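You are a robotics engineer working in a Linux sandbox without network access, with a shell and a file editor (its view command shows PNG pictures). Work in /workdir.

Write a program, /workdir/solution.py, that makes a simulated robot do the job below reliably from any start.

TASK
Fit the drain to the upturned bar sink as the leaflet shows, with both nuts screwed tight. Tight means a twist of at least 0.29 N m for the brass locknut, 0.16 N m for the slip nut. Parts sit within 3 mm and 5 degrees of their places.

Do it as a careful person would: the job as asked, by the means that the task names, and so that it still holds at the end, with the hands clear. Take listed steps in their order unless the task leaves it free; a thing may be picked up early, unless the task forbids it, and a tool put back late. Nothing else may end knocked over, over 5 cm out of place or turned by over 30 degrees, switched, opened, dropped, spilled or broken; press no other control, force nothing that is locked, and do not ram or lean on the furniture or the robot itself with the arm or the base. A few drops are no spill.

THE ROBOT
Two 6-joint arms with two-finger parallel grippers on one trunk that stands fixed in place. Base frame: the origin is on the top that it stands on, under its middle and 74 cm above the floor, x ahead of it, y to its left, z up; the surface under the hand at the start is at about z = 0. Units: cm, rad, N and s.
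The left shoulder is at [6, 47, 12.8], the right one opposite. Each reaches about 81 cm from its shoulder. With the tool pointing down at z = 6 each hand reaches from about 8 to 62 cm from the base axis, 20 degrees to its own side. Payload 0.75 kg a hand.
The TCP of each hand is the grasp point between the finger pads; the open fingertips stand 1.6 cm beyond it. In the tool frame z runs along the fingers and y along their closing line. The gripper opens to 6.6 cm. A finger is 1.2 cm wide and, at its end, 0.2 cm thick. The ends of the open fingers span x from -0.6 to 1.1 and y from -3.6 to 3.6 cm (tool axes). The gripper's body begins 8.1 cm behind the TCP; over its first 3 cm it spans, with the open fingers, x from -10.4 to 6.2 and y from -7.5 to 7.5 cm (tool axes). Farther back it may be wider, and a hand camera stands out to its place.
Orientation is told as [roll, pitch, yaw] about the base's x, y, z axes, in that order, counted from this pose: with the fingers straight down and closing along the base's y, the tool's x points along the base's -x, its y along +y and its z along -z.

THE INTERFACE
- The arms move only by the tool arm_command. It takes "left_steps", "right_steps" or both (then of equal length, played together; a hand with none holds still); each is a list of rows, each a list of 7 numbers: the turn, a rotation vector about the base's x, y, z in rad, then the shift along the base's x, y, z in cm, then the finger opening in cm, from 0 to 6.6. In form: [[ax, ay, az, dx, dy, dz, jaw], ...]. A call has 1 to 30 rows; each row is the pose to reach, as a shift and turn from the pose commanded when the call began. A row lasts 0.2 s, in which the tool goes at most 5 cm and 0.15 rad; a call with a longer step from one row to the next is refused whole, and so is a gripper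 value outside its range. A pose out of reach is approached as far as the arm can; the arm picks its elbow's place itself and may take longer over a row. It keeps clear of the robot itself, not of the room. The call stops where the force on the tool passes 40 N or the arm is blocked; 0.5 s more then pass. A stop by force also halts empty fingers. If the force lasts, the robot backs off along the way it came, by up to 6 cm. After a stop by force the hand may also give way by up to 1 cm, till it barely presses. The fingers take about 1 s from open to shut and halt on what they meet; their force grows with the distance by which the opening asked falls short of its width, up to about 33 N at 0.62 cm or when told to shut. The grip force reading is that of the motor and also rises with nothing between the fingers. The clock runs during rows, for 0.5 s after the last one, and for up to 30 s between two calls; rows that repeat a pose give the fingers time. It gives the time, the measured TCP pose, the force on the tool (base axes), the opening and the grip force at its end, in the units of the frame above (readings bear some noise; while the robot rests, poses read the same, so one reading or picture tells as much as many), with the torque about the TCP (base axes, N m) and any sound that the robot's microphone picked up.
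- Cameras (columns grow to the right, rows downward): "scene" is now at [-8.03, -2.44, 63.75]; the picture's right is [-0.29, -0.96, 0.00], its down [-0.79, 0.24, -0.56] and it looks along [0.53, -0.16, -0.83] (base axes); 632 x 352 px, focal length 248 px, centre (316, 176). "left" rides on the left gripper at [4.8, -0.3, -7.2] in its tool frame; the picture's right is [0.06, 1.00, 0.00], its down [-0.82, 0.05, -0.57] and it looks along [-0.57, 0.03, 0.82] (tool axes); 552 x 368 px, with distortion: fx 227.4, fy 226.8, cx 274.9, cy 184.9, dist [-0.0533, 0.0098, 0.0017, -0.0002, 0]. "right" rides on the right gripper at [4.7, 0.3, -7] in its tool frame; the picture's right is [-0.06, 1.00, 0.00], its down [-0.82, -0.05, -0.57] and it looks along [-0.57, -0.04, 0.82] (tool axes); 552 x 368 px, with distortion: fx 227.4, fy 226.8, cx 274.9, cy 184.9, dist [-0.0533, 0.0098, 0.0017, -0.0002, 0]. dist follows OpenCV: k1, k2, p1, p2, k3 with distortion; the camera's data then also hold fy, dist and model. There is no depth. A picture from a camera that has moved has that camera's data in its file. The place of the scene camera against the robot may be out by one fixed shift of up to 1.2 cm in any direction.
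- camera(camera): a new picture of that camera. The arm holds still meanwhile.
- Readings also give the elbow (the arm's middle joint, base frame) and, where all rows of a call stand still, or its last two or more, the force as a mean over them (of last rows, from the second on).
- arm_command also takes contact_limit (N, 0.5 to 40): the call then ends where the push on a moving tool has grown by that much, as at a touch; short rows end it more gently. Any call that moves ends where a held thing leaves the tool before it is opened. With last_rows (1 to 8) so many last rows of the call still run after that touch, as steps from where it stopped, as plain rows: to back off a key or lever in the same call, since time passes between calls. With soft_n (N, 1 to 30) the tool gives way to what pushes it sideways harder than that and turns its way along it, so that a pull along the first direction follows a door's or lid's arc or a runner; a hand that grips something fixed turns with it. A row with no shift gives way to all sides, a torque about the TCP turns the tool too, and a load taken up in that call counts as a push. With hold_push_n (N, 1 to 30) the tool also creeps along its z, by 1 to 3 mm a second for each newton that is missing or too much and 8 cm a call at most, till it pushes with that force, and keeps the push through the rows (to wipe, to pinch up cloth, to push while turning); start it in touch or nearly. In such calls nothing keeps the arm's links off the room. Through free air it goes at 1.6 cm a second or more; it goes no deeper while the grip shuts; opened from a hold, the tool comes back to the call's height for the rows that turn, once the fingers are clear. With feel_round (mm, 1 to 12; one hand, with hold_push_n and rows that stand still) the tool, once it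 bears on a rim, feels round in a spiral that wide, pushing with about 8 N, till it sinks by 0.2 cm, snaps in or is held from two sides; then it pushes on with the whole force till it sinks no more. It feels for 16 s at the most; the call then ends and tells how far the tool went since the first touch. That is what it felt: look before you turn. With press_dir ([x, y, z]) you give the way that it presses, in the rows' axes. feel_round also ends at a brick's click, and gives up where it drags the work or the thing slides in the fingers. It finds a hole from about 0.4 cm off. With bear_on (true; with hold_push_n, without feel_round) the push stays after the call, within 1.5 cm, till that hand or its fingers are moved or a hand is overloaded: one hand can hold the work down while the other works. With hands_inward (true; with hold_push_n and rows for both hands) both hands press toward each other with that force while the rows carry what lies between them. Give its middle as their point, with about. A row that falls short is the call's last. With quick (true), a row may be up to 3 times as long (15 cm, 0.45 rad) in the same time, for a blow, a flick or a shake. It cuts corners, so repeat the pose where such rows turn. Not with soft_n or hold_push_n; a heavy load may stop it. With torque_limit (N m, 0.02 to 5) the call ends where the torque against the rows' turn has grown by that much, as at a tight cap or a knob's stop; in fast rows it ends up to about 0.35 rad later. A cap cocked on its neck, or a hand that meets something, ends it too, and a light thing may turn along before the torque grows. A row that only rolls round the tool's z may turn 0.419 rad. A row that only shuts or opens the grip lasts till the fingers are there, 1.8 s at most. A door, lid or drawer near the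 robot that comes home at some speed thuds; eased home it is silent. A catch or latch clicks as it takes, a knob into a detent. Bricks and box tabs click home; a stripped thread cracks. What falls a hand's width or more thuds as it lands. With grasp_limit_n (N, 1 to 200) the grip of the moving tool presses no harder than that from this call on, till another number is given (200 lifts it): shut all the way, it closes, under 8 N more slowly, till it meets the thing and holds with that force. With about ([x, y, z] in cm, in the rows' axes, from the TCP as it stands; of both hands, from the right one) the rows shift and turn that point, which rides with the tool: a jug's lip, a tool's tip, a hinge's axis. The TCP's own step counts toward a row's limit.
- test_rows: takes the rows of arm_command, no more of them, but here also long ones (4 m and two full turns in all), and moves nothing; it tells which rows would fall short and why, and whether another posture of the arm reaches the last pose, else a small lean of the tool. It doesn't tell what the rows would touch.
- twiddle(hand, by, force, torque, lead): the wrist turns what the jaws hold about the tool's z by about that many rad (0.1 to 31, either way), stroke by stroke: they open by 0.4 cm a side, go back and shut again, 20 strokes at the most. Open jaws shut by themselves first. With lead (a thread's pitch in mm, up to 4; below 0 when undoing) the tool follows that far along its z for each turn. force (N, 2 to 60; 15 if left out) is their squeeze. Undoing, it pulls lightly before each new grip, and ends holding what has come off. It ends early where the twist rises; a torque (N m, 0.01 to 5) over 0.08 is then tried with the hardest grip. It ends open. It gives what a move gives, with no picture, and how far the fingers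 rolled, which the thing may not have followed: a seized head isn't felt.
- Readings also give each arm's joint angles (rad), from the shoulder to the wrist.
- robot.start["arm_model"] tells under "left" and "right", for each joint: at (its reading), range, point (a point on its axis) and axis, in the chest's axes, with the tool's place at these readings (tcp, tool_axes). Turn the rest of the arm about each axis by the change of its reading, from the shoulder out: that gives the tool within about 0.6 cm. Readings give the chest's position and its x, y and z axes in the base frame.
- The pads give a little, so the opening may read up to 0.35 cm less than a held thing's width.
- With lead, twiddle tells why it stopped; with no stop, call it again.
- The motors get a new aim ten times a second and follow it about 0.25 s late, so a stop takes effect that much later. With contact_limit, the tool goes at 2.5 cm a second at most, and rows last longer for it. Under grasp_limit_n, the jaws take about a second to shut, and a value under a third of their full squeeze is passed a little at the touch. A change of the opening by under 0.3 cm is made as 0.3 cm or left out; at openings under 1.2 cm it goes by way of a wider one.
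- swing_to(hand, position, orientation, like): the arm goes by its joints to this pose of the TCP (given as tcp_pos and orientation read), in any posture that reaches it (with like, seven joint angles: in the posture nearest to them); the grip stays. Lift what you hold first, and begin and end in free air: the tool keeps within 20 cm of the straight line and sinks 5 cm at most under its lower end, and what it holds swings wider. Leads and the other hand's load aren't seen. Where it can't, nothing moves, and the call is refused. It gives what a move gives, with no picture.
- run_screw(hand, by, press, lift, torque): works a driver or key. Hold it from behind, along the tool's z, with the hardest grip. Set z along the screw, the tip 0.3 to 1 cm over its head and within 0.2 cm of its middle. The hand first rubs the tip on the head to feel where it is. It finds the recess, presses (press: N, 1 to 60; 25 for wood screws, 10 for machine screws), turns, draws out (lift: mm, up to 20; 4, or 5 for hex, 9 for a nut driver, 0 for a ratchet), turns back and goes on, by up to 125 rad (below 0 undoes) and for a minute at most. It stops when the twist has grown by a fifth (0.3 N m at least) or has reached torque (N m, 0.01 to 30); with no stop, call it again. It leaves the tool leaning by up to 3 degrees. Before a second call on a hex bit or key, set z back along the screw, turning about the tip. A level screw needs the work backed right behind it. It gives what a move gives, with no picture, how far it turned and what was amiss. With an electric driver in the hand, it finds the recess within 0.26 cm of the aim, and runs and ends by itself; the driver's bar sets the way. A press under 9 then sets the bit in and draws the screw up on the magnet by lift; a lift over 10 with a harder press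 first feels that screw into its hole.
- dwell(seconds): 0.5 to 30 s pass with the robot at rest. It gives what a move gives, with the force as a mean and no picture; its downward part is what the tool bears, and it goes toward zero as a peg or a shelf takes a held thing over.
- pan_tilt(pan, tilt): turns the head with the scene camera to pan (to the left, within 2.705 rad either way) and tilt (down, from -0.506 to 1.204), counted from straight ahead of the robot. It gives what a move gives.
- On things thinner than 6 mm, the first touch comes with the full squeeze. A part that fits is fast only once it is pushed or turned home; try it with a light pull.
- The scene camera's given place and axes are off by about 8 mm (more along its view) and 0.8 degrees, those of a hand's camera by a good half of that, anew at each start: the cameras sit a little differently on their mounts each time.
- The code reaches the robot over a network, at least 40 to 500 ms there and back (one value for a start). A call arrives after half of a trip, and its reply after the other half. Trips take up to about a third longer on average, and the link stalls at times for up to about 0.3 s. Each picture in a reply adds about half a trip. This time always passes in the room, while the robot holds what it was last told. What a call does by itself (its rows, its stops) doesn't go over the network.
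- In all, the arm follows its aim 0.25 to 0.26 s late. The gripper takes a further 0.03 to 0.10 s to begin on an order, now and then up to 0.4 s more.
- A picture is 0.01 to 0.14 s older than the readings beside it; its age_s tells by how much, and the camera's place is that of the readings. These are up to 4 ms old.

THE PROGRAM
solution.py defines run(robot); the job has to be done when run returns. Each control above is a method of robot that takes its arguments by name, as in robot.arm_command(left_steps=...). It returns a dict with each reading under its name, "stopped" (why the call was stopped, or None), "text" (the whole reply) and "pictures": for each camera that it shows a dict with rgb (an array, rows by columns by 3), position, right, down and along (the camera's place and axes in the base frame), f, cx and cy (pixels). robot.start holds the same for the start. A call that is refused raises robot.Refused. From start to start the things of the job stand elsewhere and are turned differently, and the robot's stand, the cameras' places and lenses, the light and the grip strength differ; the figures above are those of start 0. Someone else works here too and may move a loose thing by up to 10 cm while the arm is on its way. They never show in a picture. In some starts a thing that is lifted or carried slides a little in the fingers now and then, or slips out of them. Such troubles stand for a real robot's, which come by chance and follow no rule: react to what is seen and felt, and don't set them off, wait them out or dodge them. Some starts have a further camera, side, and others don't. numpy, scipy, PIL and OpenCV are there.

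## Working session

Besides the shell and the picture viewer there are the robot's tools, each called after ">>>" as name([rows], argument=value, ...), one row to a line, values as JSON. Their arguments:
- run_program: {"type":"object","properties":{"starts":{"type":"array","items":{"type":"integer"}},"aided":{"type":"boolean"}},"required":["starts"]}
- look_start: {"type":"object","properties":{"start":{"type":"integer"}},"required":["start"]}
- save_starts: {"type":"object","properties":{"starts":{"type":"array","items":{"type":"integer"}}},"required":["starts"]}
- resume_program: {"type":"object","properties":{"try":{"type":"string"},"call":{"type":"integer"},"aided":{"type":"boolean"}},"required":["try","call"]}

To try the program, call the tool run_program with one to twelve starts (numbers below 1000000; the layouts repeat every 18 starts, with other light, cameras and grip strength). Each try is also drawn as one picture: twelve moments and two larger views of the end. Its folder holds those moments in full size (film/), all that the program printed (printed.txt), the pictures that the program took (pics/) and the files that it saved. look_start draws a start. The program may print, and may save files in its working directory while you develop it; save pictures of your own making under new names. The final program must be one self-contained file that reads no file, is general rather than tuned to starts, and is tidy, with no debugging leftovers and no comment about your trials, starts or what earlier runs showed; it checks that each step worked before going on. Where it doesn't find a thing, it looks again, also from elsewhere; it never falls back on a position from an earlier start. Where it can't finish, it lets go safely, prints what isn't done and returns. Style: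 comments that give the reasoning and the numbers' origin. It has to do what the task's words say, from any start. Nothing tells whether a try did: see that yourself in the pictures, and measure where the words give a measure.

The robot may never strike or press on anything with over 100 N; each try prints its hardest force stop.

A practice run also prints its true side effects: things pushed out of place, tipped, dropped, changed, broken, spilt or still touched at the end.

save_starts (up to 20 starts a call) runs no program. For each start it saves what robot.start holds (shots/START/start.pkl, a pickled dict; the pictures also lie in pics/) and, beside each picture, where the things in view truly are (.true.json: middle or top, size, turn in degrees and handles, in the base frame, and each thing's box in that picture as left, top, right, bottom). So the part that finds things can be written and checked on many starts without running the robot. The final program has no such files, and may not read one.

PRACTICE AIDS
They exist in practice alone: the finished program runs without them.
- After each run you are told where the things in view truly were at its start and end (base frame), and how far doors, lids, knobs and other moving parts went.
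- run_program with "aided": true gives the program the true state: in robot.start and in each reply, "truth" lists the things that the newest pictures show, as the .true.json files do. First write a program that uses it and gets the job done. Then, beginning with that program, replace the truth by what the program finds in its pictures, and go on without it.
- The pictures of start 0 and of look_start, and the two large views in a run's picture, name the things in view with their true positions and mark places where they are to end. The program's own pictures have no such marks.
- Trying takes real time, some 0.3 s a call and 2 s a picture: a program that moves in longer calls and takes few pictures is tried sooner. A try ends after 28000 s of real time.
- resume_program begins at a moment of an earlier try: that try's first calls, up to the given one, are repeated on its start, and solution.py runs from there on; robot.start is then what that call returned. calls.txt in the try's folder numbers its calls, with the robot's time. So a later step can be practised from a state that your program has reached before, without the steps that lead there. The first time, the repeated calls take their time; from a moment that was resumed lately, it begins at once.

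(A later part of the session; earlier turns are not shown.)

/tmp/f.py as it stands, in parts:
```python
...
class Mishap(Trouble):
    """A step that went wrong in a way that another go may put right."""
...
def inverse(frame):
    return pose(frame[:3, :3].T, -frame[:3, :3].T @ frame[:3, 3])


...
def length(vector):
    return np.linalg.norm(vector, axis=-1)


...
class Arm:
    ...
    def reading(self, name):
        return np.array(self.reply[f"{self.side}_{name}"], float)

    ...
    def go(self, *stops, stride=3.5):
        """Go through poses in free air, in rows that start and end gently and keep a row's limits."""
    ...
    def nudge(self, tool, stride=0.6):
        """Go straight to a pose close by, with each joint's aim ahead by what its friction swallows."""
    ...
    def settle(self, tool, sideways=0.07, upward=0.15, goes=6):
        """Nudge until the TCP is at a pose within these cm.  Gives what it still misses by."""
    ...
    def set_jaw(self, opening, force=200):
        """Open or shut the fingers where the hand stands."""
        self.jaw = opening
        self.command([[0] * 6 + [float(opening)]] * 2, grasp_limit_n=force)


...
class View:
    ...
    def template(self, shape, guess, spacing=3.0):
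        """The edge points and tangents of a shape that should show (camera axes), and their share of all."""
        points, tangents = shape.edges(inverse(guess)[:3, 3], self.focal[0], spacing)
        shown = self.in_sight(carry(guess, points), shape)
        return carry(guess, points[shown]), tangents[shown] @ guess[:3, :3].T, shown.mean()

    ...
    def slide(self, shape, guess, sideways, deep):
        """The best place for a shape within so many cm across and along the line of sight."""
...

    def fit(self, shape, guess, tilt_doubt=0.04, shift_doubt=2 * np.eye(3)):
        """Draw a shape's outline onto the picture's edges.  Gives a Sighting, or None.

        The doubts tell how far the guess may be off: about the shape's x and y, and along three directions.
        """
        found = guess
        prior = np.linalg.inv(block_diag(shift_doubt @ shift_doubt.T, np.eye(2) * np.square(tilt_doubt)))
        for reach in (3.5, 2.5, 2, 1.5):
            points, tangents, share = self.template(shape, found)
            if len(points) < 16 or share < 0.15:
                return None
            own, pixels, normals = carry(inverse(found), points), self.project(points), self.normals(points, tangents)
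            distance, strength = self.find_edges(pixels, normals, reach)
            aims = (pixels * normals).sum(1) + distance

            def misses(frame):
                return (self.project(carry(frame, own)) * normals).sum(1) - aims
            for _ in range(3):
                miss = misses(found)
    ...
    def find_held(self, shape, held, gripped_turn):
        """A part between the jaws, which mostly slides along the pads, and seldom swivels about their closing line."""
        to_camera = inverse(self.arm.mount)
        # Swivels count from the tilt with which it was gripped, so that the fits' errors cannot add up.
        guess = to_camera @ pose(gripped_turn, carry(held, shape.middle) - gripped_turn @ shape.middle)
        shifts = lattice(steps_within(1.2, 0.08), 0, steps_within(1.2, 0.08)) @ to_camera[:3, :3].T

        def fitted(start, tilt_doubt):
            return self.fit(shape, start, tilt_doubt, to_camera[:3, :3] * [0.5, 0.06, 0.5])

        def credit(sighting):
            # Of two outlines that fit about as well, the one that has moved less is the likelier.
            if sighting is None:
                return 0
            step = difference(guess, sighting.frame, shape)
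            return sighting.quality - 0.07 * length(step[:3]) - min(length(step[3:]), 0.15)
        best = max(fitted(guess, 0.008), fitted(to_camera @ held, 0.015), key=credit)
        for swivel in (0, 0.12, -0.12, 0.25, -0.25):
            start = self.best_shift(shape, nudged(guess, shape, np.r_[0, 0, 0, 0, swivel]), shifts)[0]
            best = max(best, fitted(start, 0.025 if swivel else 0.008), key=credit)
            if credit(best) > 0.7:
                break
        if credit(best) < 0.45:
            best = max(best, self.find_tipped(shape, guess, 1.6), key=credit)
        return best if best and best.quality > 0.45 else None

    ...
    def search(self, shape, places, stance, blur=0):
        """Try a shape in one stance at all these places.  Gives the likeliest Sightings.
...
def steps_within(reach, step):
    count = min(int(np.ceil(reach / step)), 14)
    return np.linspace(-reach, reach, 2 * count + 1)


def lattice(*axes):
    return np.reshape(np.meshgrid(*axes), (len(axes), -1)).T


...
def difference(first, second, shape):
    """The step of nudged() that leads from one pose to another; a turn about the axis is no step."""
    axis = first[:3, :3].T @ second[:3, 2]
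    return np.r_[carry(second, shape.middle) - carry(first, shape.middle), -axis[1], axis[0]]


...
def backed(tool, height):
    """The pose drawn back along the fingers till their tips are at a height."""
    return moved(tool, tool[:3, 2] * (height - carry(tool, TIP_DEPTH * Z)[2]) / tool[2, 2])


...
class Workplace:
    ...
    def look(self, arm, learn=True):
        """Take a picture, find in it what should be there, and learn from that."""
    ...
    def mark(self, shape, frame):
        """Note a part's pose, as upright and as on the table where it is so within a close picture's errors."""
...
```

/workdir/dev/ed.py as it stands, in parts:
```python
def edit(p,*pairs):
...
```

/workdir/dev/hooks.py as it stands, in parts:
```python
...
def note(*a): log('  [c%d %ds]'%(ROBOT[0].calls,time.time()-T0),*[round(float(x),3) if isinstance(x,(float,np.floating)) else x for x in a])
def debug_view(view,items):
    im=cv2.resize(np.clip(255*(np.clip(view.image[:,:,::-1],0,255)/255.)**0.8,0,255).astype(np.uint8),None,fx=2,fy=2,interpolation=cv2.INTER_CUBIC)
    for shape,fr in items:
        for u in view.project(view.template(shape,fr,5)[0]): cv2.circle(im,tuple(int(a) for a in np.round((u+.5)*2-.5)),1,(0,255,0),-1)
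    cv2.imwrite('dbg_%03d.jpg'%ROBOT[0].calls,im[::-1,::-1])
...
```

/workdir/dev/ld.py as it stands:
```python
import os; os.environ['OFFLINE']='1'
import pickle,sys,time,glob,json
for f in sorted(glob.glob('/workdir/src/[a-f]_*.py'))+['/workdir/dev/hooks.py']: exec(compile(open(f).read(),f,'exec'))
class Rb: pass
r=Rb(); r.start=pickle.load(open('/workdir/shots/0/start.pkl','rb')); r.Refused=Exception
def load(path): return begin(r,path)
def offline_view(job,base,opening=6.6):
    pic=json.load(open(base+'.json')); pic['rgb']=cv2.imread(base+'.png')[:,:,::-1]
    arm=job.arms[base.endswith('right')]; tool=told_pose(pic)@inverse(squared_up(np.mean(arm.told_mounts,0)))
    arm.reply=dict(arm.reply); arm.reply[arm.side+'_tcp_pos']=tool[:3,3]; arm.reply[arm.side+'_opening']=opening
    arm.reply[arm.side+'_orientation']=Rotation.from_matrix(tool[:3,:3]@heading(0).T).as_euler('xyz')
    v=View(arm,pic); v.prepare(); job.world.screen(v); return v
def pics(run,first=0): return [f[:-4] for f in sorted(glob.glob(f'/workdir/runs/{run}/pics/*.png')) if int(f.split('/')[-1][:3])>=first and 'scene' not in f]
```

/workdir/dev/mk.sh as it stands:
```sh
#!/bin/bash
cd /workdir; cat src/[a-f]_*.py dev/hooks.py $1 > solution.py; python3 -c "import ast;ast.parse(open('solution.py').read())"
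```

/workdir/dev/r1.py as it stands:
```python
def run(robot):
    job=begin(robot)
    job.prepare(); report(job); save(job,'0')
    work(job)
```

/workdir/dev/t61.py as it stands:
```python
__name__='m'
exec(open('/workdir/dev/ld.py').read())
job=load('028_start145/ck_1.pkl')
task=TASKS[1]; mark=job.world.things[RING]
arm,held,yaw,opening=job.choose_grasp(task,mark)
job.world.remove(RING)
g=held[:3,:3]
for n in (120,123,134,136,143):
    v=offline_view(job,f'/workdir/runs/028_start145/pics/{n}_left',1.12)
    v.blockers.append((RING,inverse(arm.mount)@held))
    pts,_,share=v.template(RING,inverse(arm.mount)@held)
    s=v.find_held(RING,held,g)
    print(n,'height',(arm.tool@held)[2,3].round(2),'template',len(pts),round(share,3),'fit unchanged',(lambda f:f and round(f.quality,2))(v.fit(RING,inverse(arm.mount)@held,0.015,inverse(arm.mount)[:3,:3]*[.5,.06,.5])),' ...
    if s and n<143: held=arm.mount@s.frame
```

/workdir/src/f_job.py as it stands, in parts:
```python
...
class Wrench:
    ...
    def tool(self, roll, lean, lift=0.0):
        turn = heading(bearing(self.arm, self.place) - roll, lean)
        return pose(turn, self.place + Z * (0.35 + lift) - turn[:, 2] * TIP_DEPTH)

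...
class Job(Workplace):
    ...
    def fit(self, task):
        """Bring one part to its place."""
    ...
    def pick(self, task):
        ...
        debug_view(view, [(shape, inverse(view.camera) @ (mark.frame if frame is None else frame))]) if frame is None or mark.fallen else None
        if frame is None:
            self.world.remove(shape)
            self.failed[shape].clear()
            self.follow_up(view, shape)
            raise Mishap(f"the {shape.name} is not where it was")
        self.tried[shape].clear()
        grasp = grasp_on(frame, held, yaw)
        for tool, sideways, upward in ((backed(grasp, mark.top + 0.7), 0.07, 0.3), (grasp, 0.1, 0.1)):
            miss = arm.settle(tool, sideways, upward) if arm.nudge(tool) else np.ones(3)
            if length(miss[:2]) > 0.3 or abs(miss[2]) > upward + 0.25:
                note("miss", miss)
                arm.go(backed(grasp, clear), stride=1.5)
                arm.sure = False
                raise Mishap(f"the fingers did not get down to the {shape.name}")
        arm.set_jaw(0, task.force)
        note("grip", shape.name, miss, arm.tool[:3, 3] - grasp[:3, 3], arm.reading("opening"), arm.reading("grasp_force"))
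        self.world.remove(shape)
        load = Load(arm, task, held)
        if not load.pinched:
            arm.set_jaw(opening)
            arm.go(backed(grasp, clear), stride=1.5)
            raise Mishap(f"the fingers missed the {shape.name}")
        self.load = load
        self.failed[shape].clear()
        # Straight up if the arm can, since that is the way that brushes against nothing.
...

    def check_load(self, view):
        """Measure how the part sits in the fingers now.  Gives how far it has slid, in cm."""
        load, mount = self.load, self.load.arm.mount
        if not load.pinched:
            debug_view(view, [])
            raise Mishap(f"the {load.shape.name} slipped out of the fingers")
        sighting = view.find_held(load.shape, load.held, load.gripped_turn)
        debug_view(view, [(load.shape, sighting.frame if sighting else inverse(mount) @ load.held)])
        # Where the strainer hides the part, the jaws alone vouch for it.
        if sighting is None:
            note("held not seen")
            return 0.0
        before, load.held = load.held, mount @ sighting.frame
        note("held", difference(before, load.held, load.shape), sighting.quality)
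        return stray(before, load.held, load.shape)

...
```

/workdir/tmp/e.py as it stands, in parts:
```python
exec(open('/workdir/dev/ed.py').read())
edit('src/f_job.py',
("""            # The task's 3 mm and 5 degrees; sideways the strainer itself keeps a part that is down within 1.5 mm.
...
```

```bash
cd /workdir && sed -i 's/for n in (120,123,134,136,143):/for n in (134,136,143,152,157,162,184,211,232):/; s/if s and n<143/if s and n<=143/' dev/t61.py && OMP_NUM_THREADS=1 python3 dev/t61.py
```

```text
  [c98 6s] cost 1.249
134 height 5.47 template 77 0.291 fit unchanged 0.44 found (array([ 0.283, -0.003, -0.376, -0.011, -0.006]), np.float64(0.68), np.float64(0.19))
136 height 21.69 template 49 0.183 fit unchanged 0.84 found (array([0.06 , 0.011, 0.011, 0.003, 0.002]), np.float64(0.84), np.float64(0.18))
143 height 20.84 template 49 0.183 fit unchanged 0.84 found (array([-0.001,  0.001,  0.001, -0.001,  0.001]), np.float64(0.84), np.float64(0.18))
152 height 16.68 template 40 0.149 fit unchanged None found (array([ 0.028, -0.051,  0.338, -0.013,  0.074]), np.float64(0.63), np.float64(0.16))
157 height 16.92 template 42 0.157 fit unchanged 0.93 found (array([-0.028, -0.006,  0.035, -0.006, -0.01 ]), np.float64(0.93), np.float64(0.16))
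162 height 16.73 template 39 0.146 fit unchanged None found (array([ 0.061, -0.049,  0.612,  0.032,  0.103]), np.float64(0.59), np.float64(0.18))
184 height 16.42 template 40 0.149 fit unchanged None found (array([ 0.112, -0.068,  0.553,  0.024,  0.116]), np.float64(0.64), np.float64(0.17))
211 height 16.42 template 39 0.146 fit unchanged None found (array([-0.078,  0.038,  0.805,  0.132, -0.009]), np.float64(0.66), np.float64(0.24))
232 height 16.65 template 42 0.157 fit unchanged 0.8 found (array([-0.03 , -0.002,  0.055, -0.004, -0.008]), np.float64(0.8), np.float64(0.15))
```

```bash
cd /workdir && cat > dev/t62.py <<'EOF'
# statistics of held sightings: quality and change, per part
import glob,re,sys,numpy as np,collections
rows=collections.defaultdict(list)
for f in sorted(g for p in sys.argv[1:] for g in glob.glob(f'/workdir/runs/{p}_start*/log.txt')):
    part=None;k=0
    for l in open(f):
        m=re.search(r'\] grip (\D+?) \[',l)
        if m: part=m.group(1);k=0
        m=re.search(r'\[c(\d+).*\] held \[([^\]]*)\] (\S+)',l)
        if m:
            d=np.array(m.group(2).split(),float); rows[part].append((f.split('/')[-2],int(m.group(1)),k,np.linalg.norm(d[:3]),np.linalg.norm(d[3:]),float(m.group(3)))); k+=1
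for p,r in rows.items():
    q=np.array([x[5] for x in r]); print(p,len(r),'quality pct',np.percentile(q,[1,5,25,50]).round(2))
    for x in r:
        if x[4]>0.045 and 'start145' not in x[0]: print('    ',x[0],x[1],'k',x[2],'shift %.2f tilt %.3f q %.2f'%x[3:])
EOF
python3 dev/t62.py 021 023 028
```

```text
tailpiece 129 quality pct [0.67 0.7  0.75 0.78]
     021_start79 344 k 3 shift 0.25 tilt 0.076 q 0.79
rubber gasket 137 quality pct [0.56 0.6  0.7  0.78]
     021_start75 75 k 1 shift 0.14 tilt 0.050 q 0.67
     021_start75 80 k 2 shift 0.08 tilt 0.052 q 0.69
     021_start79 118 k 0 shift 1.88 tilt 0.327 q 0.80
friction ring 164 quality pct [0.59 0.64 0.74 0.81]
     021_start75 126 k 1 shift 0.66 tilt 0.062 q 0.92
pressure cup 139 quality pct [0.79 0.83 0.88 0.9 ]
locknut 151 quality pct [0.67 0.69 0.78 0.82]
     021_start83 186 k 0 shift 0.11 tilt 0.048 q 0.67
     021_start83 193 k 2 shift 0.03 tilt 0.069 q 0.60
     021_start83 195 k 3 shift 0.02 tilt 0.050 q 0.69
     021_start83 203 k 5 shift 0.04 tilt 0.089 q 0.71
     023_start108 242 k 1 shift 0.02 tilt 0.047 q 0.69
     023_start108 322 k 1 shift 0.05 tilt 0.047 q 0.68
     023_start112 204 k 0 shift 0.22 tilt 0.056 q 0.78
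     023_start112 207 k 1 shift 0.09 tilt 0.045 q 0.76
     028_start148 174 k 0 shift 0.16 tilt 0.081 q 0.81
     028_start148 186 k 3 shift 0.07 tilt 0.086 q 0.78
sealing washer 140 quality pct [0.79 0.84 0.89 0.92]
     021_start82 397 k 3 shift 0.02 tilt 0.127 q 0.85
     021_start88 384 k 3 shift 0.19 tilt 0.082 q 0.86
     021_start88 388 k 4 shift 0.18 tilt 0.095 q 0.83
     023_start107 302 k 3 shift 0.03 tilt 0.049 q 0.95
     028_start146 269 k 1 shift 0.13 tilt 0.046 q 0.90
slip nut 122 quality pct [0.73 0.79 0.84 0.87]
     023_start112 379 k 1 shift 0.20 tilt 0.127 q 0.89
     028_start139 380 k 3 shift 0.18 tilt 0.248 q 0.91
```

```bash
cd /workdir && cp -r src src_028 && python3 - <<'EOF'
exec(open('/workdir/dev/ed.py').read())
edit('src/b_see.py',
('''    def fit(self, shape, guess, tilt_doubt=0.04, shift_doubt=2 * np.eye(3)):
''','''    def fit(self, shape, guess, tilt_doubt=0.04, shift_doubt=2 * np.eye(3), least_share=0.15):
'''),
('''            if len(points) < 16 or share < 0.15:
''','''            if len(points) < 16 or share < least_share:
'''),
('''        shifts = lattice(steps_within(1.2, 0.08), 0, steps_within(1.2, 0.08)) @ to_camera[:3, :3].T

        def fitted(start, tilt_doubt):
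            return self.fit(shape, start, tilt_doubt, to_camera[:3, :3] * [0.5, 0.06, 0.5])
''','''        shifts = lattice(steps_within(1.2, 0.08), 0, steps_within(1.2, 0.08)) @ to_camera[:3, :3].T
        # Of a ring, only a short arc is in the picture; a wrong outline must not win just by showing more.
        points, _, share = self.template(shape, to_camera @ held)
        if len(points) < 22:
            return None

        def fitted(start, tilt_doubt):
            return self.fit(shape, start, tilt_doubt, to_camera[:3, :3] * [0.5, 0.06, 0.5], min(0.15, 0.7 * share))
'''))
edit('src/f_job.py',
('''        for tool, sideways, upward in ((backed(grasp, mark.top + 0.7), 0.07, 0.3), (grasp, 0.1, 0.1)):
            miss = arm.settle(tool, sideways, upward) if arm.nudge(tool) else np.ones(3)
            if length(miss[:2]) > 0.3 or abs(miss[2]) > upward + 0.25:
                note("miss", miss)
                arm.go(backed(grasp, clear), stride=1.5)
                arm.sure = False
                raise Mishap(f"the fingers did not get down to the {shape.name}")
        arm.set_jaw(0, task.force)
        note("grip", shape.name, miss, arm.tool[:3, 3] - grasp[:3, 3], arm.reading("opening"), arm.reading("grasp_force"))
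''','''        try:
            self.close_in(arm, shape, backed(grasp, mark.top + 0.7), 0.07, 0.3)
            self.confirm(arm, shape, frame)
            self.close_in(arm, shape, grasp, 0.1, 0.1)
        except Mishap:
            arm.go(backed(grasp, clear), stride=1.5)
            arm.sure = False
            raise
        arm.set_jaw(0, task.force)
        note("grip", shape.name, arm.tool[:3, 3] - grasp[:3, 3], arm.reading("opening"), arm.reading("grasp_force"))
'''),
('''    def check_load(self, view):
''','''    def close_in(self, arm, shape, tool, sideways, upward):
        """Bring the fingers to a pose at a part, within these cm if friction allows, and 2.5 mm more at worst."""
        miss = arm.settle(tool, sideways, upward) if arm.nudge(tool) else np.ones(3)
        if length(miss[:2]) > 0.3 or abs(miss[2]) > upward + 0.25:
            note("miss", miss)
            raise Mishap(f"the fingers did not get down to the {shape.name}")

    def confirm(self, arm, shape, frame):
        """A last look before the fingers go down round a part: they would knock one that has been moved meanwhile."""
        view = self.look(arm, learn=False)
        guess = inverse(view.camera) @ frame
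        sighting = view.fit(shape, view.slide(shape, guess, 0.3, 0.3)[0])
        note("confirm", shape.name, sighting and (round(sighting.quality, 2), round(sighting.share, 2), difference(guess, sighting.frame, shape)))
        debug_view(view, [(shape, sighting.frame if sighting else guess)]) if not sighting or sighting.quality < 0.5 else None
        # Most of a true outline lies on edges, and next to none of one on the bare table.
        if sighting and sighting.quality < 0.35:
            raise Mishap(f"the {shape.name} has left its place")

    def check_load(self, view):
'''))
EOF
OMP_NUM_THREADS=1 python3 dev/t61.py; python3 dev/final.py /tmp/f.py
```

```text
  [c98 4s] cost 1.249
134 height 5.47 template 77 0.291 fit unchanged 0.44 found (array([ 0.283, -0.003, -0.376, -0.011, -0.006]), np.float64(0.68), np.float64(0.19))
136 height 21.69 template 49 0.183 fit unchanged 0.84 found (array([0.06 , 0.011, 0.011, 0.003, 0.002]), np.float64(0.84), np.float64(0.18))
143 height 20.84 template 49 0.183 fit unchanged 0.84 found (array([-0.001,  0.001,  0.001, -0.001,  0.001]), np.float64(0.84), np.float64(0.18))
152 height 16.68 template 40 0.149 fit unchanged None found (array([-0.01 , -0.003,  0.062,  0.007, -0.003]), np.float64(0.75), np.float64(0.15))
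157 height 16.92 template 42 0.157 fit unchanged 0.93 found (array([-0.028, -0.006,  0.035, -0.006, -0.01 ]), np.float64(0.93), np.float64(0.16))
162 height 16.73 template 39 0.146 fit unchanged None found (array([-0.008, -0.005,  0.07 ,  0.008, -0.002]), np.float64(0.82), np.float64(0.15))
184 height 16.42 template 40 0.149 fit unchanged None found (array([-0.025, -0.008,  0.04 , -0.005, -0.012]), np.float64(0.82), np.float64(0.15))
211 height 16.42 template 39 0.146 fit unchanged None found (array([-0.008, -0.005,  0.08 ,  0.009, -0.003]), np.float64(0.82), np.float64(0.15))
232 height 16.65 template 42 0.157 fit unchanged 0.8 found (array([-0.03 , -0.002,  0.055, -0.004, -0.008]), np.float64(0.8), np.float64(0.15))
unused ['run']
undefined []
lines 2005 long []
```

```bash
cd /workdir && dev/mk.sh dev/r1.py
```

```text
(no output)
```

>>> run_program(starts=[145,148,149,150,151,152,153,154,155,156,157,158], aided=true)

```text
start 145: the program ran to its end; ended at 1070 s after 555 calls; force stops 0; side effects: none; picture: runs/029_start145/film.png
truly, at the start (base frame, cm): rubber gasket middle [17.0, 27.5, 1.8], turned -90.0 degrees; friction ring middle [32.0, 27.5, 1.7], turned -90.0 degrees; pressure cup middle [40.9, -19.6, 2.6], turned -43.0 degrees; sealing washer middle [11.9, -22.0, 0.8], turned -1.0 degrees; flanged tailpiece middle [45.2, -35.7, 4.0], turned 119.0 degrees; brass locknut middle [23.3, -27.5, 0.6], turned 9.0 degrees; slip nut middle [24.4, 45.3, 0.8], turned 133.0 degrees; drain leaflet middle [50.3, 24.1, 13.3], turned -94.0 degrees
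truly, at the end (base frame, cm): rubber gasket middle [22.6, 0.0, 11.4], turned -179.0 degrees; friction ring middle [22.5, 0.1, 11.7], turned -165.0 degrees; pressure cup middle [22.5, -0.1, 14.4], turned -12.0 degrees; flanged tailpiece middle [22.5, 0.0, 24.3], turned 177.0 degrees; brass locknut middle [22.5, 0.0, 17.5], turned 5.0 degrees; slip nut middle [22.5, 0.0, 20.1], turned 138.0 degrees; drain leaflet middle [50.3, 24.1, 13.3], turned -94.0 degrees
The locknut is home; the wrist read 0.70 N m on it, where 0.29 N m is asked.
Going at it again: the sealing washer slipped out of the fingers.
Going at it again: the tailpiece slipped out of the fingers.
Going at it again: the slip nut slipped out of the fingers.
Going at it again: the slip nut slipped out of the fingers.
The slip nut is home; the wrist read 0.53 N m on it, where 0.16 N m is asked.
ALL DONE

start 148: the program ran to its end; ended at 694 s after 420 calls; force stops 0; side effects: none; picture: runs/029_start148/film.png
truly, at the start (base frame, cm): rubber gasket middle [22.0, 32.5, 1.8], turned -90.0 degrees; friction ring middle [37.0, 32.5, 1.7], turned -90.0 degrees; pressure cup middle [45.0, -19.8, 2.6], turned -42.0 degrees; sealing washer middle [21.5, -28.5, 0.8], turned -119.0 degrees; flanged tailpiece middle [32.5, -28.6, 4.0], turned -166.0 degrees; brass locknut middle [4.1, -10.0, 0.6], turned -54.0 degrees; slip nut middle [27.3, 49.8, 0.8], turned 137.0 degrees; drain leaflet middle [55.9, 39.7, 13.3], turned -90.0 degrees
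truly, at the end (base frame, cm): rubber gasket middle [27.6, 5.0, 11.4], turned -156.0 degrees; friction ring middle [27.5, 5.1, 11.7], turned -153.0 degrees; pressure cup middle [27.5, 5.0, 14.4], turned -14.0 degrees; sealing washer middle [27.5, 4.9, 20.1], turned -143.0 degrees; flanged tailpiece middle [27.5, 5.0, 24.3], turned -151.0 degrees; brass locknut middle [27.5, 5.0, 17.5], turned -61.0 degrees; slip nut middle [27.5, 5.0, 20.1], turned 61.0 degrees; drain leaflet middle [55.9, 39.7, 13.3], turned -90.0 degrees
The locknut is home; the wrist read 0.84 N m on it, where 0.29 N m is asked.
The slip nut is home; the wrist read 0.40 N m on it, where 0.16 N m is asked.
ALL DONE

start 149: the program ran to its end; ended at 853 s after 463 calls; force stops 0; side effects: none; picture: runs/029_start149/film.png
truly, at the start (base frame, cm): rubber gasket middle [22.0, 22.5, 1.8], turned -90.0 degrees; friction ring middle [37.0, 22.5, 1.7], turned -90.0 degrees; pressure cup middle [47.0, -42.2, 2.6], turned -79.0 degrees; sealing washer middle [29.1, -43.8, 0.8], turned 43.0 degrees; flanged tailpiece middle [47.0, -30.5, 4.0], turned 20.0 degrees; brass locknut middle [3.8, -16.9, 0.6], turned -9.0 degrees; slip nut middle [26.6, 38.7, 0.8], turned -130.0 degrees; drain leaflet middle [55.3, 30.1, 13.3], turned -92.0 degrees
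truly, at the end (base frame, cm): rubber gasket middle [27.5, -5.0, 11.4], turned 155.0 degrees; friction ring middle [27.4, -5.0, 11.7], turned -119.0 degrees; pressure cup middle [27.6, -4.9, 14.4], turned -26.0 degrees; flanged tailpiece middle [27.6, -5.0, 24.2], turned 67.0 degrees; brass locknut middle [27.5, -5.0, 17.5], turned -18.0 degrees; slip nut middle [27.5, -5.0, 20.1], turned -108.0 degrees; drain leaflet middle [55.3, 30.1, 13.3], turned -92.0 degrees
The locknut is home; the wrist read 0.77 N m on it, where 0.29 N m is asked.
The slip nut is home; the wrist read 0.58 N m on it, where 0.16 N m is asked.
ALL DONE

start 150: the program ran to its end; ended at 836 s after 480 calls; force stops 0; side effects: none; picture: runs/029_start150/film.png
truly, at the start (base frame, cm): rubber gasket middle [22.0, 27.5, 1.8], turned -90.0 degrees; friction ring middle [37.0, 27.5, 1.7], turned -90.0 degrees; pressure cup middle [50.2, -13.3, 2.6], turned -147.0 degrees; sealing washer middle [17.3, -23.2, 0.8], turned 18.0 degrees; flanged tailpiece middle [41.2, -39.1, 4.0], turned -134.0 degrees; brass locknut middle [8.4, -31.2, 0.6], turned -169.0 degrees; slip nut middle [32.4, 40.9, 0.8], turned -170.0 degrees; drain leaflet middle [55.8, 27.9, 13.3], turned -86.0 degrees
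truly, at the end (base frame, cm): rubber gasket middle [27.5, 0.0, 11.4], turned -121.0 degrees; friction ring middle [27.6, 0.0, 11.7], turned -136.0 degrees; pressure cup middle [27.4, 0.0, 14.4], turned -125.0 degrees; flanged tailpiece middle [27.5, 0.1, 24.2], turned -80.0 degrees; brass locknut middle [27.5, 0.0, 17.5], turned 50.0 degrees; slip nut middle [27.5, 0.0, 20.1], turned 115.0 degrees; drain leaflet middle [55.8, 27.9, 13.3], turned -86.0 degrees
Going at it again: the pressure cup slipped out of the fingers.
Going at it again: the pressure cup slipped out of the fingers.
The locknut is home; the wrist read 0.73 N m on it, where 0.29 N m is asked.
The slip nut is home; the wrist read 1.40 N m on it, where 0.16 N m is asked.
ALL DONE

start 151: the program ran to its end; ended at 736 s after 448 calls; force stops 0; side effects: none; picture: runs/029_start151/film.png
truly, at the start (base frame, cm): rubber gasket middle [22.0, 37.5, 1.8], turned -90.0 degrees; friction ring middle [37.0, 37.5, 1.7], turned -90.0 degrees; pressure cup middle [30.4, -20.8, 2.6], turned 50.0 degrees; sealing washer middle [47.2, 2.7, 0.8], turned 31.0 degrees; flanged tailpiece middle [16.9, -12.4, 4.0], turned 7.0 degrees; brass locknut middle [9.7, -25.0, 0.6], turned 50.0 degrees; slip nut middle [35.9, 58.5, 0.8], turned 119.0 degrees; drain leaflet middle [54.5, 34.9, 13.3], turned -89.0 degrees
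truly, at the end (base frame, cm): rubber gasket middle [27.5, 10.0, 11.4], turned -150.0 degrees; friction ring middle [27.5, 10.0, 11.7], turned -151.0 degrees; pressure cup middle [27.4, 10.0, 14.4], turned 105.0 degrees; flanged tailpiece middle [27.6, 10.0, 24.3], turned 45.0 degrees; brass locknut middle [27.5, 10.0, 17.5], turned 105.0 degrees; slip nut middle [27.5, 10.0, 20.1], turned 14.0 degrees; drain leaflet middle [54.5, 34.9, 13.3], turned -89.0 degrees
The locknut is home; the wrist read 0.80 N m on it, where 0.29 N m is asked.
The slip nut is home; the wrist read 0.36 N m on it, where 0.16 N m is asked.
ALL DONE

start 152: the program ran to its end; ended at 947 s after 517 calls; force stops 0; side effects: none; picture: runs/029_start152/film.png
truly, at the start (base frame, cm): rubber gasket middle [22.0, 27.5, 1.8], turned -90.0 degrees; friction ring middle [37.0, 27.5, 1.7], turned -90.0 degrees; pressure cup middle [39.1, -33.2, 2.6], turned -142.0 degrees; sealing washer middle [2.2, -15.9, 0.8], turned -19.0 degrees; flanged tailpiece middle [40.1, -19.4, 4.0], turned 65.0 degrees; brass locknut middle [8.0, -32.8, 0.6], turned -150.0 degrees; slip nut middle [33.3, 48.8, 0.8], turned -49.0 degrees; drain leaflet middle [57.3, 20.7, 13.3], turned -90.0 degrees
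truly, at the end (base frame, cm): rubber gasket middle [27.5, 0.1, 11.4], turned -40.0 degrees; friction ring middle [27.6, 0.0, 11.7], turned -7.0 degrees; pressure cup middle [27.5, 0.0, 14.4], turned -96.0 degrees; flanged tailpiece middle [27.5, 0.0, 24.3], turned 67.0 degrees; brass locknut middle [27.5, 0.0, 17.5], turned 111.0 degrees; slip nut middle [27.5, 0.0, 20.1], turned -89.0 degrees; drain leaflet middle [57.3, 20.7, 13.3], turned -90.0 degrees
Going at it again: the rubber gasket slipped out of the fingers.
Going at it again: the rubber gasket slipped out of the fingers.
Going at it again: the friction ring does not lie as it seemed to.
Going at it again: the locknut is not where it was.
The locknut is home; the wrist read 0.74 N m on it, where 0.29 N m is asked.
Going at it again: the fingers did not get astride the slip nut.
The slip nut is home; the wrist read 0.36 N m on it, where 0.16 N m is asked.
ALL DONE

start 153: the program ran to its end; ended at 776 s after 434 calls; force stops 0; side effects: none; picture: runs/029_start153/film.png
truly, at the start (base frame, cm): rubber gasket middle [22.0, 27.5, 1.8], turned -90.0 degrees; friction ring middle [37.0, 27.5, 1.7], turned -90.0 degrees; pressure cup middle [51.6, -9.4, 2.6], turned -163.0 degrees; sealing washer middle [32.9, -25.2, 0.8], turned -62.0 degrees; flanged tailpiece middle [23.9, -39.0, 4.0], turned -14.0 degrees; brass locknut middle [2.9, -11.5, 0.6], turned -32.0 degrees; slip nut middle [21.5, 41.5, 0.8], turned -22.0 degrees; drain leaflet middle [57.1, 23.8, 13.3], turned -88.0 degrees
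truly, at the end (base frame, cm): rubber gasket middle [27.4, -0.1, 11.4], turned 174.0 degrees; friction ring middle [27.6, 0.1, 11.7], turned -136.0 degrees; pressure cup middle [27.4, 0.0, 14.4], turned -138.0 degrees; flanged tailpiece middle [27.5, 0.0, 24.3], turned -9.0 degrees; brass locknut middle [27.5, 0.0, 17.5], turned -160.0 degrees; slip nut middle [27.5, 0.0, 20.1], turned -19.0 degrees; drain leaflet middle [57.1, 23.8, 13.3], turned -88.0 degrees
The locknut is home; the wrist read 0.65 N m on it, where 0.29 N m is asked.
The slip nut is home; the wrist read 0.39 N m on it, where 0.16 N m is asked.
ALL DONE

start 154: the program ran to its end; ended at 910 s after 517 calls; force stops 0; side effects: none; picture: runs/029_start154/film.png
truly, at the start (base frame, cm): rubber gasket middle [27.0, 27.5, 1.8], turned -90.0 degrees; friction ring middle [42.0, 27.5, 1.7], turned -90.0 degrees; pressure cup middle [50.9, -22.2, 2.6], turned -128.0 degrees; sealing washer middle [14.6, -23.8, 0.8], turned -66.0 degrees; flanged tailpiece middle [41.9, -45.5, 4.0], turned 65.0 degrees; brass locknut middle [31.4, -31.8, 0.6], turned -157.0 degrees; slip nut middle [39.4, 40.6, 0.8], turned -61.0 degrees
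truly, at the end (base frame, cm): rubber gasket middle [32.4, 0.0, 11.4], turned -97.0 degrees; friction ring middle [32.5, 0.0, 11.7], turned -94.0 degrees; pressure cup middle [32.5, 0.0, 14.4], turned -97.0 degrees; flanged tailpiece middle [32.5, 0.0, 24.3], turned 119.0 degrees; brass locknut middle [32.5, 0.0, 17.5], turned -137.0 degrees; slip nut middle [32.5, 0.0, 20.1], turned -96.0 degrees; drain leaflet middle [60.8, 26.2, 13.3], turned -94.0 degrees
The locknut is home; the wrist read 0.70 N m on it, where 0.29 N m is asked.
Going at it again: the tailpiece slipped out of the fingers.
The slip nut is home; the wrist read 0.35 N m on it, where 0.16 N m is asked.
ALL DONE

start 155: the program ran to its end; ended at 759 s after 423 calls; force stops 0; side effects: none; picture: runs/029_start155/film.png
truly, at the start (base frame, cm): rubber gasket middle [27.0, 22.5, 1.8], turned -90.0 degrees; friction ring middle [42.0, 22.5, 1.7], turned -90.0 degrees; pressure cup middle [50.3, -29.3, 2.6], turned 32.0 degrees; sealing washer middle [48.3, -46.7, 0.8], turned 79.0 degrees; flanged tailpiece middle [22.5, -26.1, 4.0], turned 33.0 degrees; brass locknut middle [30.9, -29.4, 0.6], turned -89.0 degrees; slip nut middle [43.7, 41.2, 0.8], turned 132.0 degrees
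truly, at the end (base frame, cm): rubber gasket middle [32.4, -5.0, 11.4], turned -102.0 degrees; friction ring middle [32.4, -5.0, 11.7], turned -102.0 degrees; pressure cup middle [32.5, -5.0, 14.4], turned 71.0 degrees; flanged tailpiece middle [32.5, -5.0, 24.3], turned 12.0 degrees; brass locknut middle [32.5, -5.0, 17.5], turned 179.0 degrees; slip nut middle [32.5, -5.0, 20.1], turned 51.0 degrees; drain leaflet middle [61.6, 28.8, 13.3], turned -86.0 degrees
Going at it again: the pressure cup is not where it was.
The locknut is home; the wrist read 0.75 N m on it, where 0.29 N m is asked.
The slip nut is home; the wrist read 0.85 N m on it, where 0.16 N m is asked.
ALL DONE

start 156: the program ran to its end; ended at 855 s after 441 calls; force stops 0; side effects: none; picture: runs/029_start156/film.png
truly, at the start (base frame, cm): rubber gasket middle [22.0, 22.5, 1.8], turned -90.0 degrees; friction ring middle [37.0, 22.5, 1.7], turned -90.0 degrees; pressure cup middle [48.6, -11.5, 2.6], turned -62.0 degrees; sealing washer middle [29.2, -36.2, 0.8], turned -110.0 degrees; flanged tailpiece middle [37.6, -51.0, 4.0], turned 98.0 degrees; brass locknut middle [34.1, -26.9, 0.6], turned 131.0 degrees; slip nut middle [33.5, 41.7, 0.8], turned -94.0 degrees; drain leaflet middle [56.7, 22.4, 13.3], turned -91.0 degrees
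truly, at the end (base frame, cm): rubber gasket middle [27.4, -5.0, 11.4], turned 153.0 degrees; friction ring middle [27.5, -4.9, 11.7], turned -117.0 degrees; pressure cup middle [27.5, -4.9, 14.4], turned -29.0 degrees; flanged tailpiece middle [27.5, -5.0, 24.3], turned 171.0 degrees; brass locknut middle [27.5, -5.0, 17.5], turned -140.0 degrees; slip nut middle [27.5, -5.0, 20.1], turned -116.0 degrees; drain leaflet middle [56.7, 22.4, 13.3], turned -91.0 degrees
The locknut is home; the wrist read 0.60 N m on it, where 0.29 N m is asked.
The slip nut is home; the wrist read 0.35 N m on it, where 0.16 N m is asked.
ALL DONE

start 157: the program ran to its end; ended at 713 s after 462 calls; force stops 0; side effects: none; picture: runs/029_start157/film.png
truly, at the start (base frame, cm): rubber gasket middle [17.0, 32.5, 1.8], turned -90.0 degrees; friction ring middle [32.0, 32.5, 1.7], turned -90.0 degrees; pressure cup middle [30.2, -32.4, 2.6], turned -158.0 degrees; sealing washer middle [18.2, -23.0, 0.8], turned -99.0 degrees; flanged tailpiece middle [36.1, -14.4, 4.0], turned -117.0 degrees; brass locknut middle [6.5, -31.3, 0.6], turned -107.0 degrees; slip nut middle [19.9, 50.4, 0.8], turned -9.0 degrees; drain leaflet middle [50.1, 31.8, 13.3], turned -91.0 degrees
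truly, at the end (base frame, cm): rubber gasket middle [22.3, 4.9, 11.4], turned -157.0 degrees; friction ring middle [22.5, 5.0, 11.7], turned -160.0 degrees; pressure cup middle [22.6, 5.0, 14.4], turned -116.0 degrees; flanged tailpiece middle [22.5, 5.0, 24.2], turned -104.0 degrees; brass locknut middle [22.5, 5.0, 17.5], turned 91.0 degrees; slip nut middle [22.5, 5.0, 20.1], turned 168.0 degrees; drain leaflet middle [50.1, 31.8, 13.3], turned -91.0 degrees
The locknut is home; the wrist read 0.65 N m on it, where 0.29 N m is asked.
The slip nut is home; the wrist read 0.56 N m on it, where 0.16 N m is asked.
ALL DONE

start 158: the program ran to its end; ended at 864 s after 483 calls; force stops 0; side effects: none; picture: runs/029_start158/film.png
truly, at the start (base frame, cm): rubber gasket middle [22.0, 27.5, 1.8], turned -90.0 degrees; friction ring middle [37.0, 27.5, 1.7], turned -90.0 degrees; pressure cup middle [45.9, -23.2, 2.6], turned 176.0 degrees; sealing washer middle [1.6, -23.5, 0.8], turned -14.0 degrees; flanged tailpiece middle [32.0, -42.4, 4.0], turned 81.0 degrees; brass locknut middle [23.7, -24.7, 0.6], turned 92.0 degrees; slip nut middle [26.2, 46.9, 0.8], turned -48.0 degrees; drain leaflet middle [54.9, 33.7, 13.3], turned -88.0 degrees
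truly, at the end (base frame, cm): rubber gasket middle [27.4, 0.0, 11.4], turned 173.0 degrees; friction ring middle [27.6, 0.1, 11.7], turned -136.0 degrees; pressure cup middle [27.5, 0.0, 14.4], turned -148.0 degrees; flanged tailpiece middle [27.5, 0.1, 24.2], turned -172.0 degrees; brass locknut middle [27.5, 0.0, 17.5], turned 111.0 degrees; slip nut middle [27.5, 0.0, 20.1], turned -79.0 degrees; drain leaflet middle [54.9, 33.7, 13.3], turned -88.0 degrees
Going at it again: the locknut slipped out of the fingers.
The locknut is home; the wrist read 0.81 N m on it, where 0.29 N m is asked.
Going at it again: the tailpiece is not where it was.
Going at it again: the tailpiece slipped out of the fingers.
The slip nut is home; the wrist read 0.33 N m on it, where 0.16 N m is asked.
ALL DONE
```

```bash
cd /workdir && python3 dev/final.py && cat runs/029_start*/printed.txt | grep -c "slipped out"; grep -h "] confirm" runs/029_start*/log.txt | python3 -c "
import sys,re,collections,numpy as np
d=collections.defaultdict(list)
for l in sys.stdin:
    m=re.search(r'confirm (\D+?) (None|\(np.float64\((\S+)\), np.float64\((\S+)\), array\(\[(.*)\]\))',l)
    if not m: print('?',l.strip()); continue
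    d[m.group(1)].append(None if m.group(2)=='None' else (float(m.group(3)),float(m.group(4)),np.linalg.norm(np.array(m.group(5).split(','),float)[:3])))
for k,v in d.items():
    a=np.array([x for x in v if x]); print(k,len(v),'none',sum(x is None for x in v),'quality',np.sort(a[:,0])[:5],'share',a[:,1].min(),a[:,1].max(),'shift max',a[:,2].max().round(2))
"; echo "not seen:"; grep -c "held not seen" runs/029_start*/log.txt; python3 dev/t62.py 029
```

```text
unused ['run']
undefined []
lines 2005 long []
11
rubber gasket 14 none 0 quality [0.69 0.73 0.75 0.75 0.77] share 0.55 0.69 shift max 0.06
friction ring 12 none 0 quality [0.72 0.73 0.74 0.76 0.76] share 0.5 0.71 shift max 0.1
pressure cup 14 none 0 quality [0.95 0.96 0.96 0.96 0.98] share 0.87 0.96 shift max 0.06
locknut 13 none 0 quality [0.72 0.76 0.78 0.8  0.81] share 1.0 1.0 shift max 0.1
sealing washer 13 none 0 quality [0.82 0.82 0.84 0.85 0.86] share 1.0 1.0 shift max 0.1
tailpiece 15 none 0 quality [0.66 0.8  0.8  0.81 0.81] share 1.0 1.0 shift max 0.12
slip nut 14 none 0 quality [0.7  0.85 0.85 0.85 0.88] share 1.0 1.0 shift max 0.12
not seen:
runs/029_start145/log.txt:2
runs/029_start148/log.txt:0
runs/029_start149/log.txt:0
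runs/029_start150/log.txt:0
runs/029_start151/log.txt:0
runs/029_start152/log.txt:0
runs/029_start153/log.txt:0
runs/029_start154/log.txt:0
runs/029_start155/log.txt:0
runs/029_start156/log.txt:0
runs/029_start157/log.txt:0
runs/029_start158/log.txt:0
rubber gasket 51 quality pct [0.56 0.6  0.7  0.73]
friction ring 47 quality pct [0.59 0.64 0.76 0.8 ]
pressure cup 48 quality pct [0.79 0.83 0.89 0.91]
locknut 48 quality pct [0.65 0.71 0.78 0.81]
     029_start148 164 k 0 shift 0.12 tilt 0.078 q 0.81
sealing washer 49 quality pct [0.83 0.86 0.9  0.92]
tailpiece 48 quality pct [0.65 0.69 0.76 0.78]
slip nut 52 quality pct [0.79 0.81 0.85 0.87]
     029_start152 426 k 3 shift 0.05 tilt 0.128 q 0.87
```

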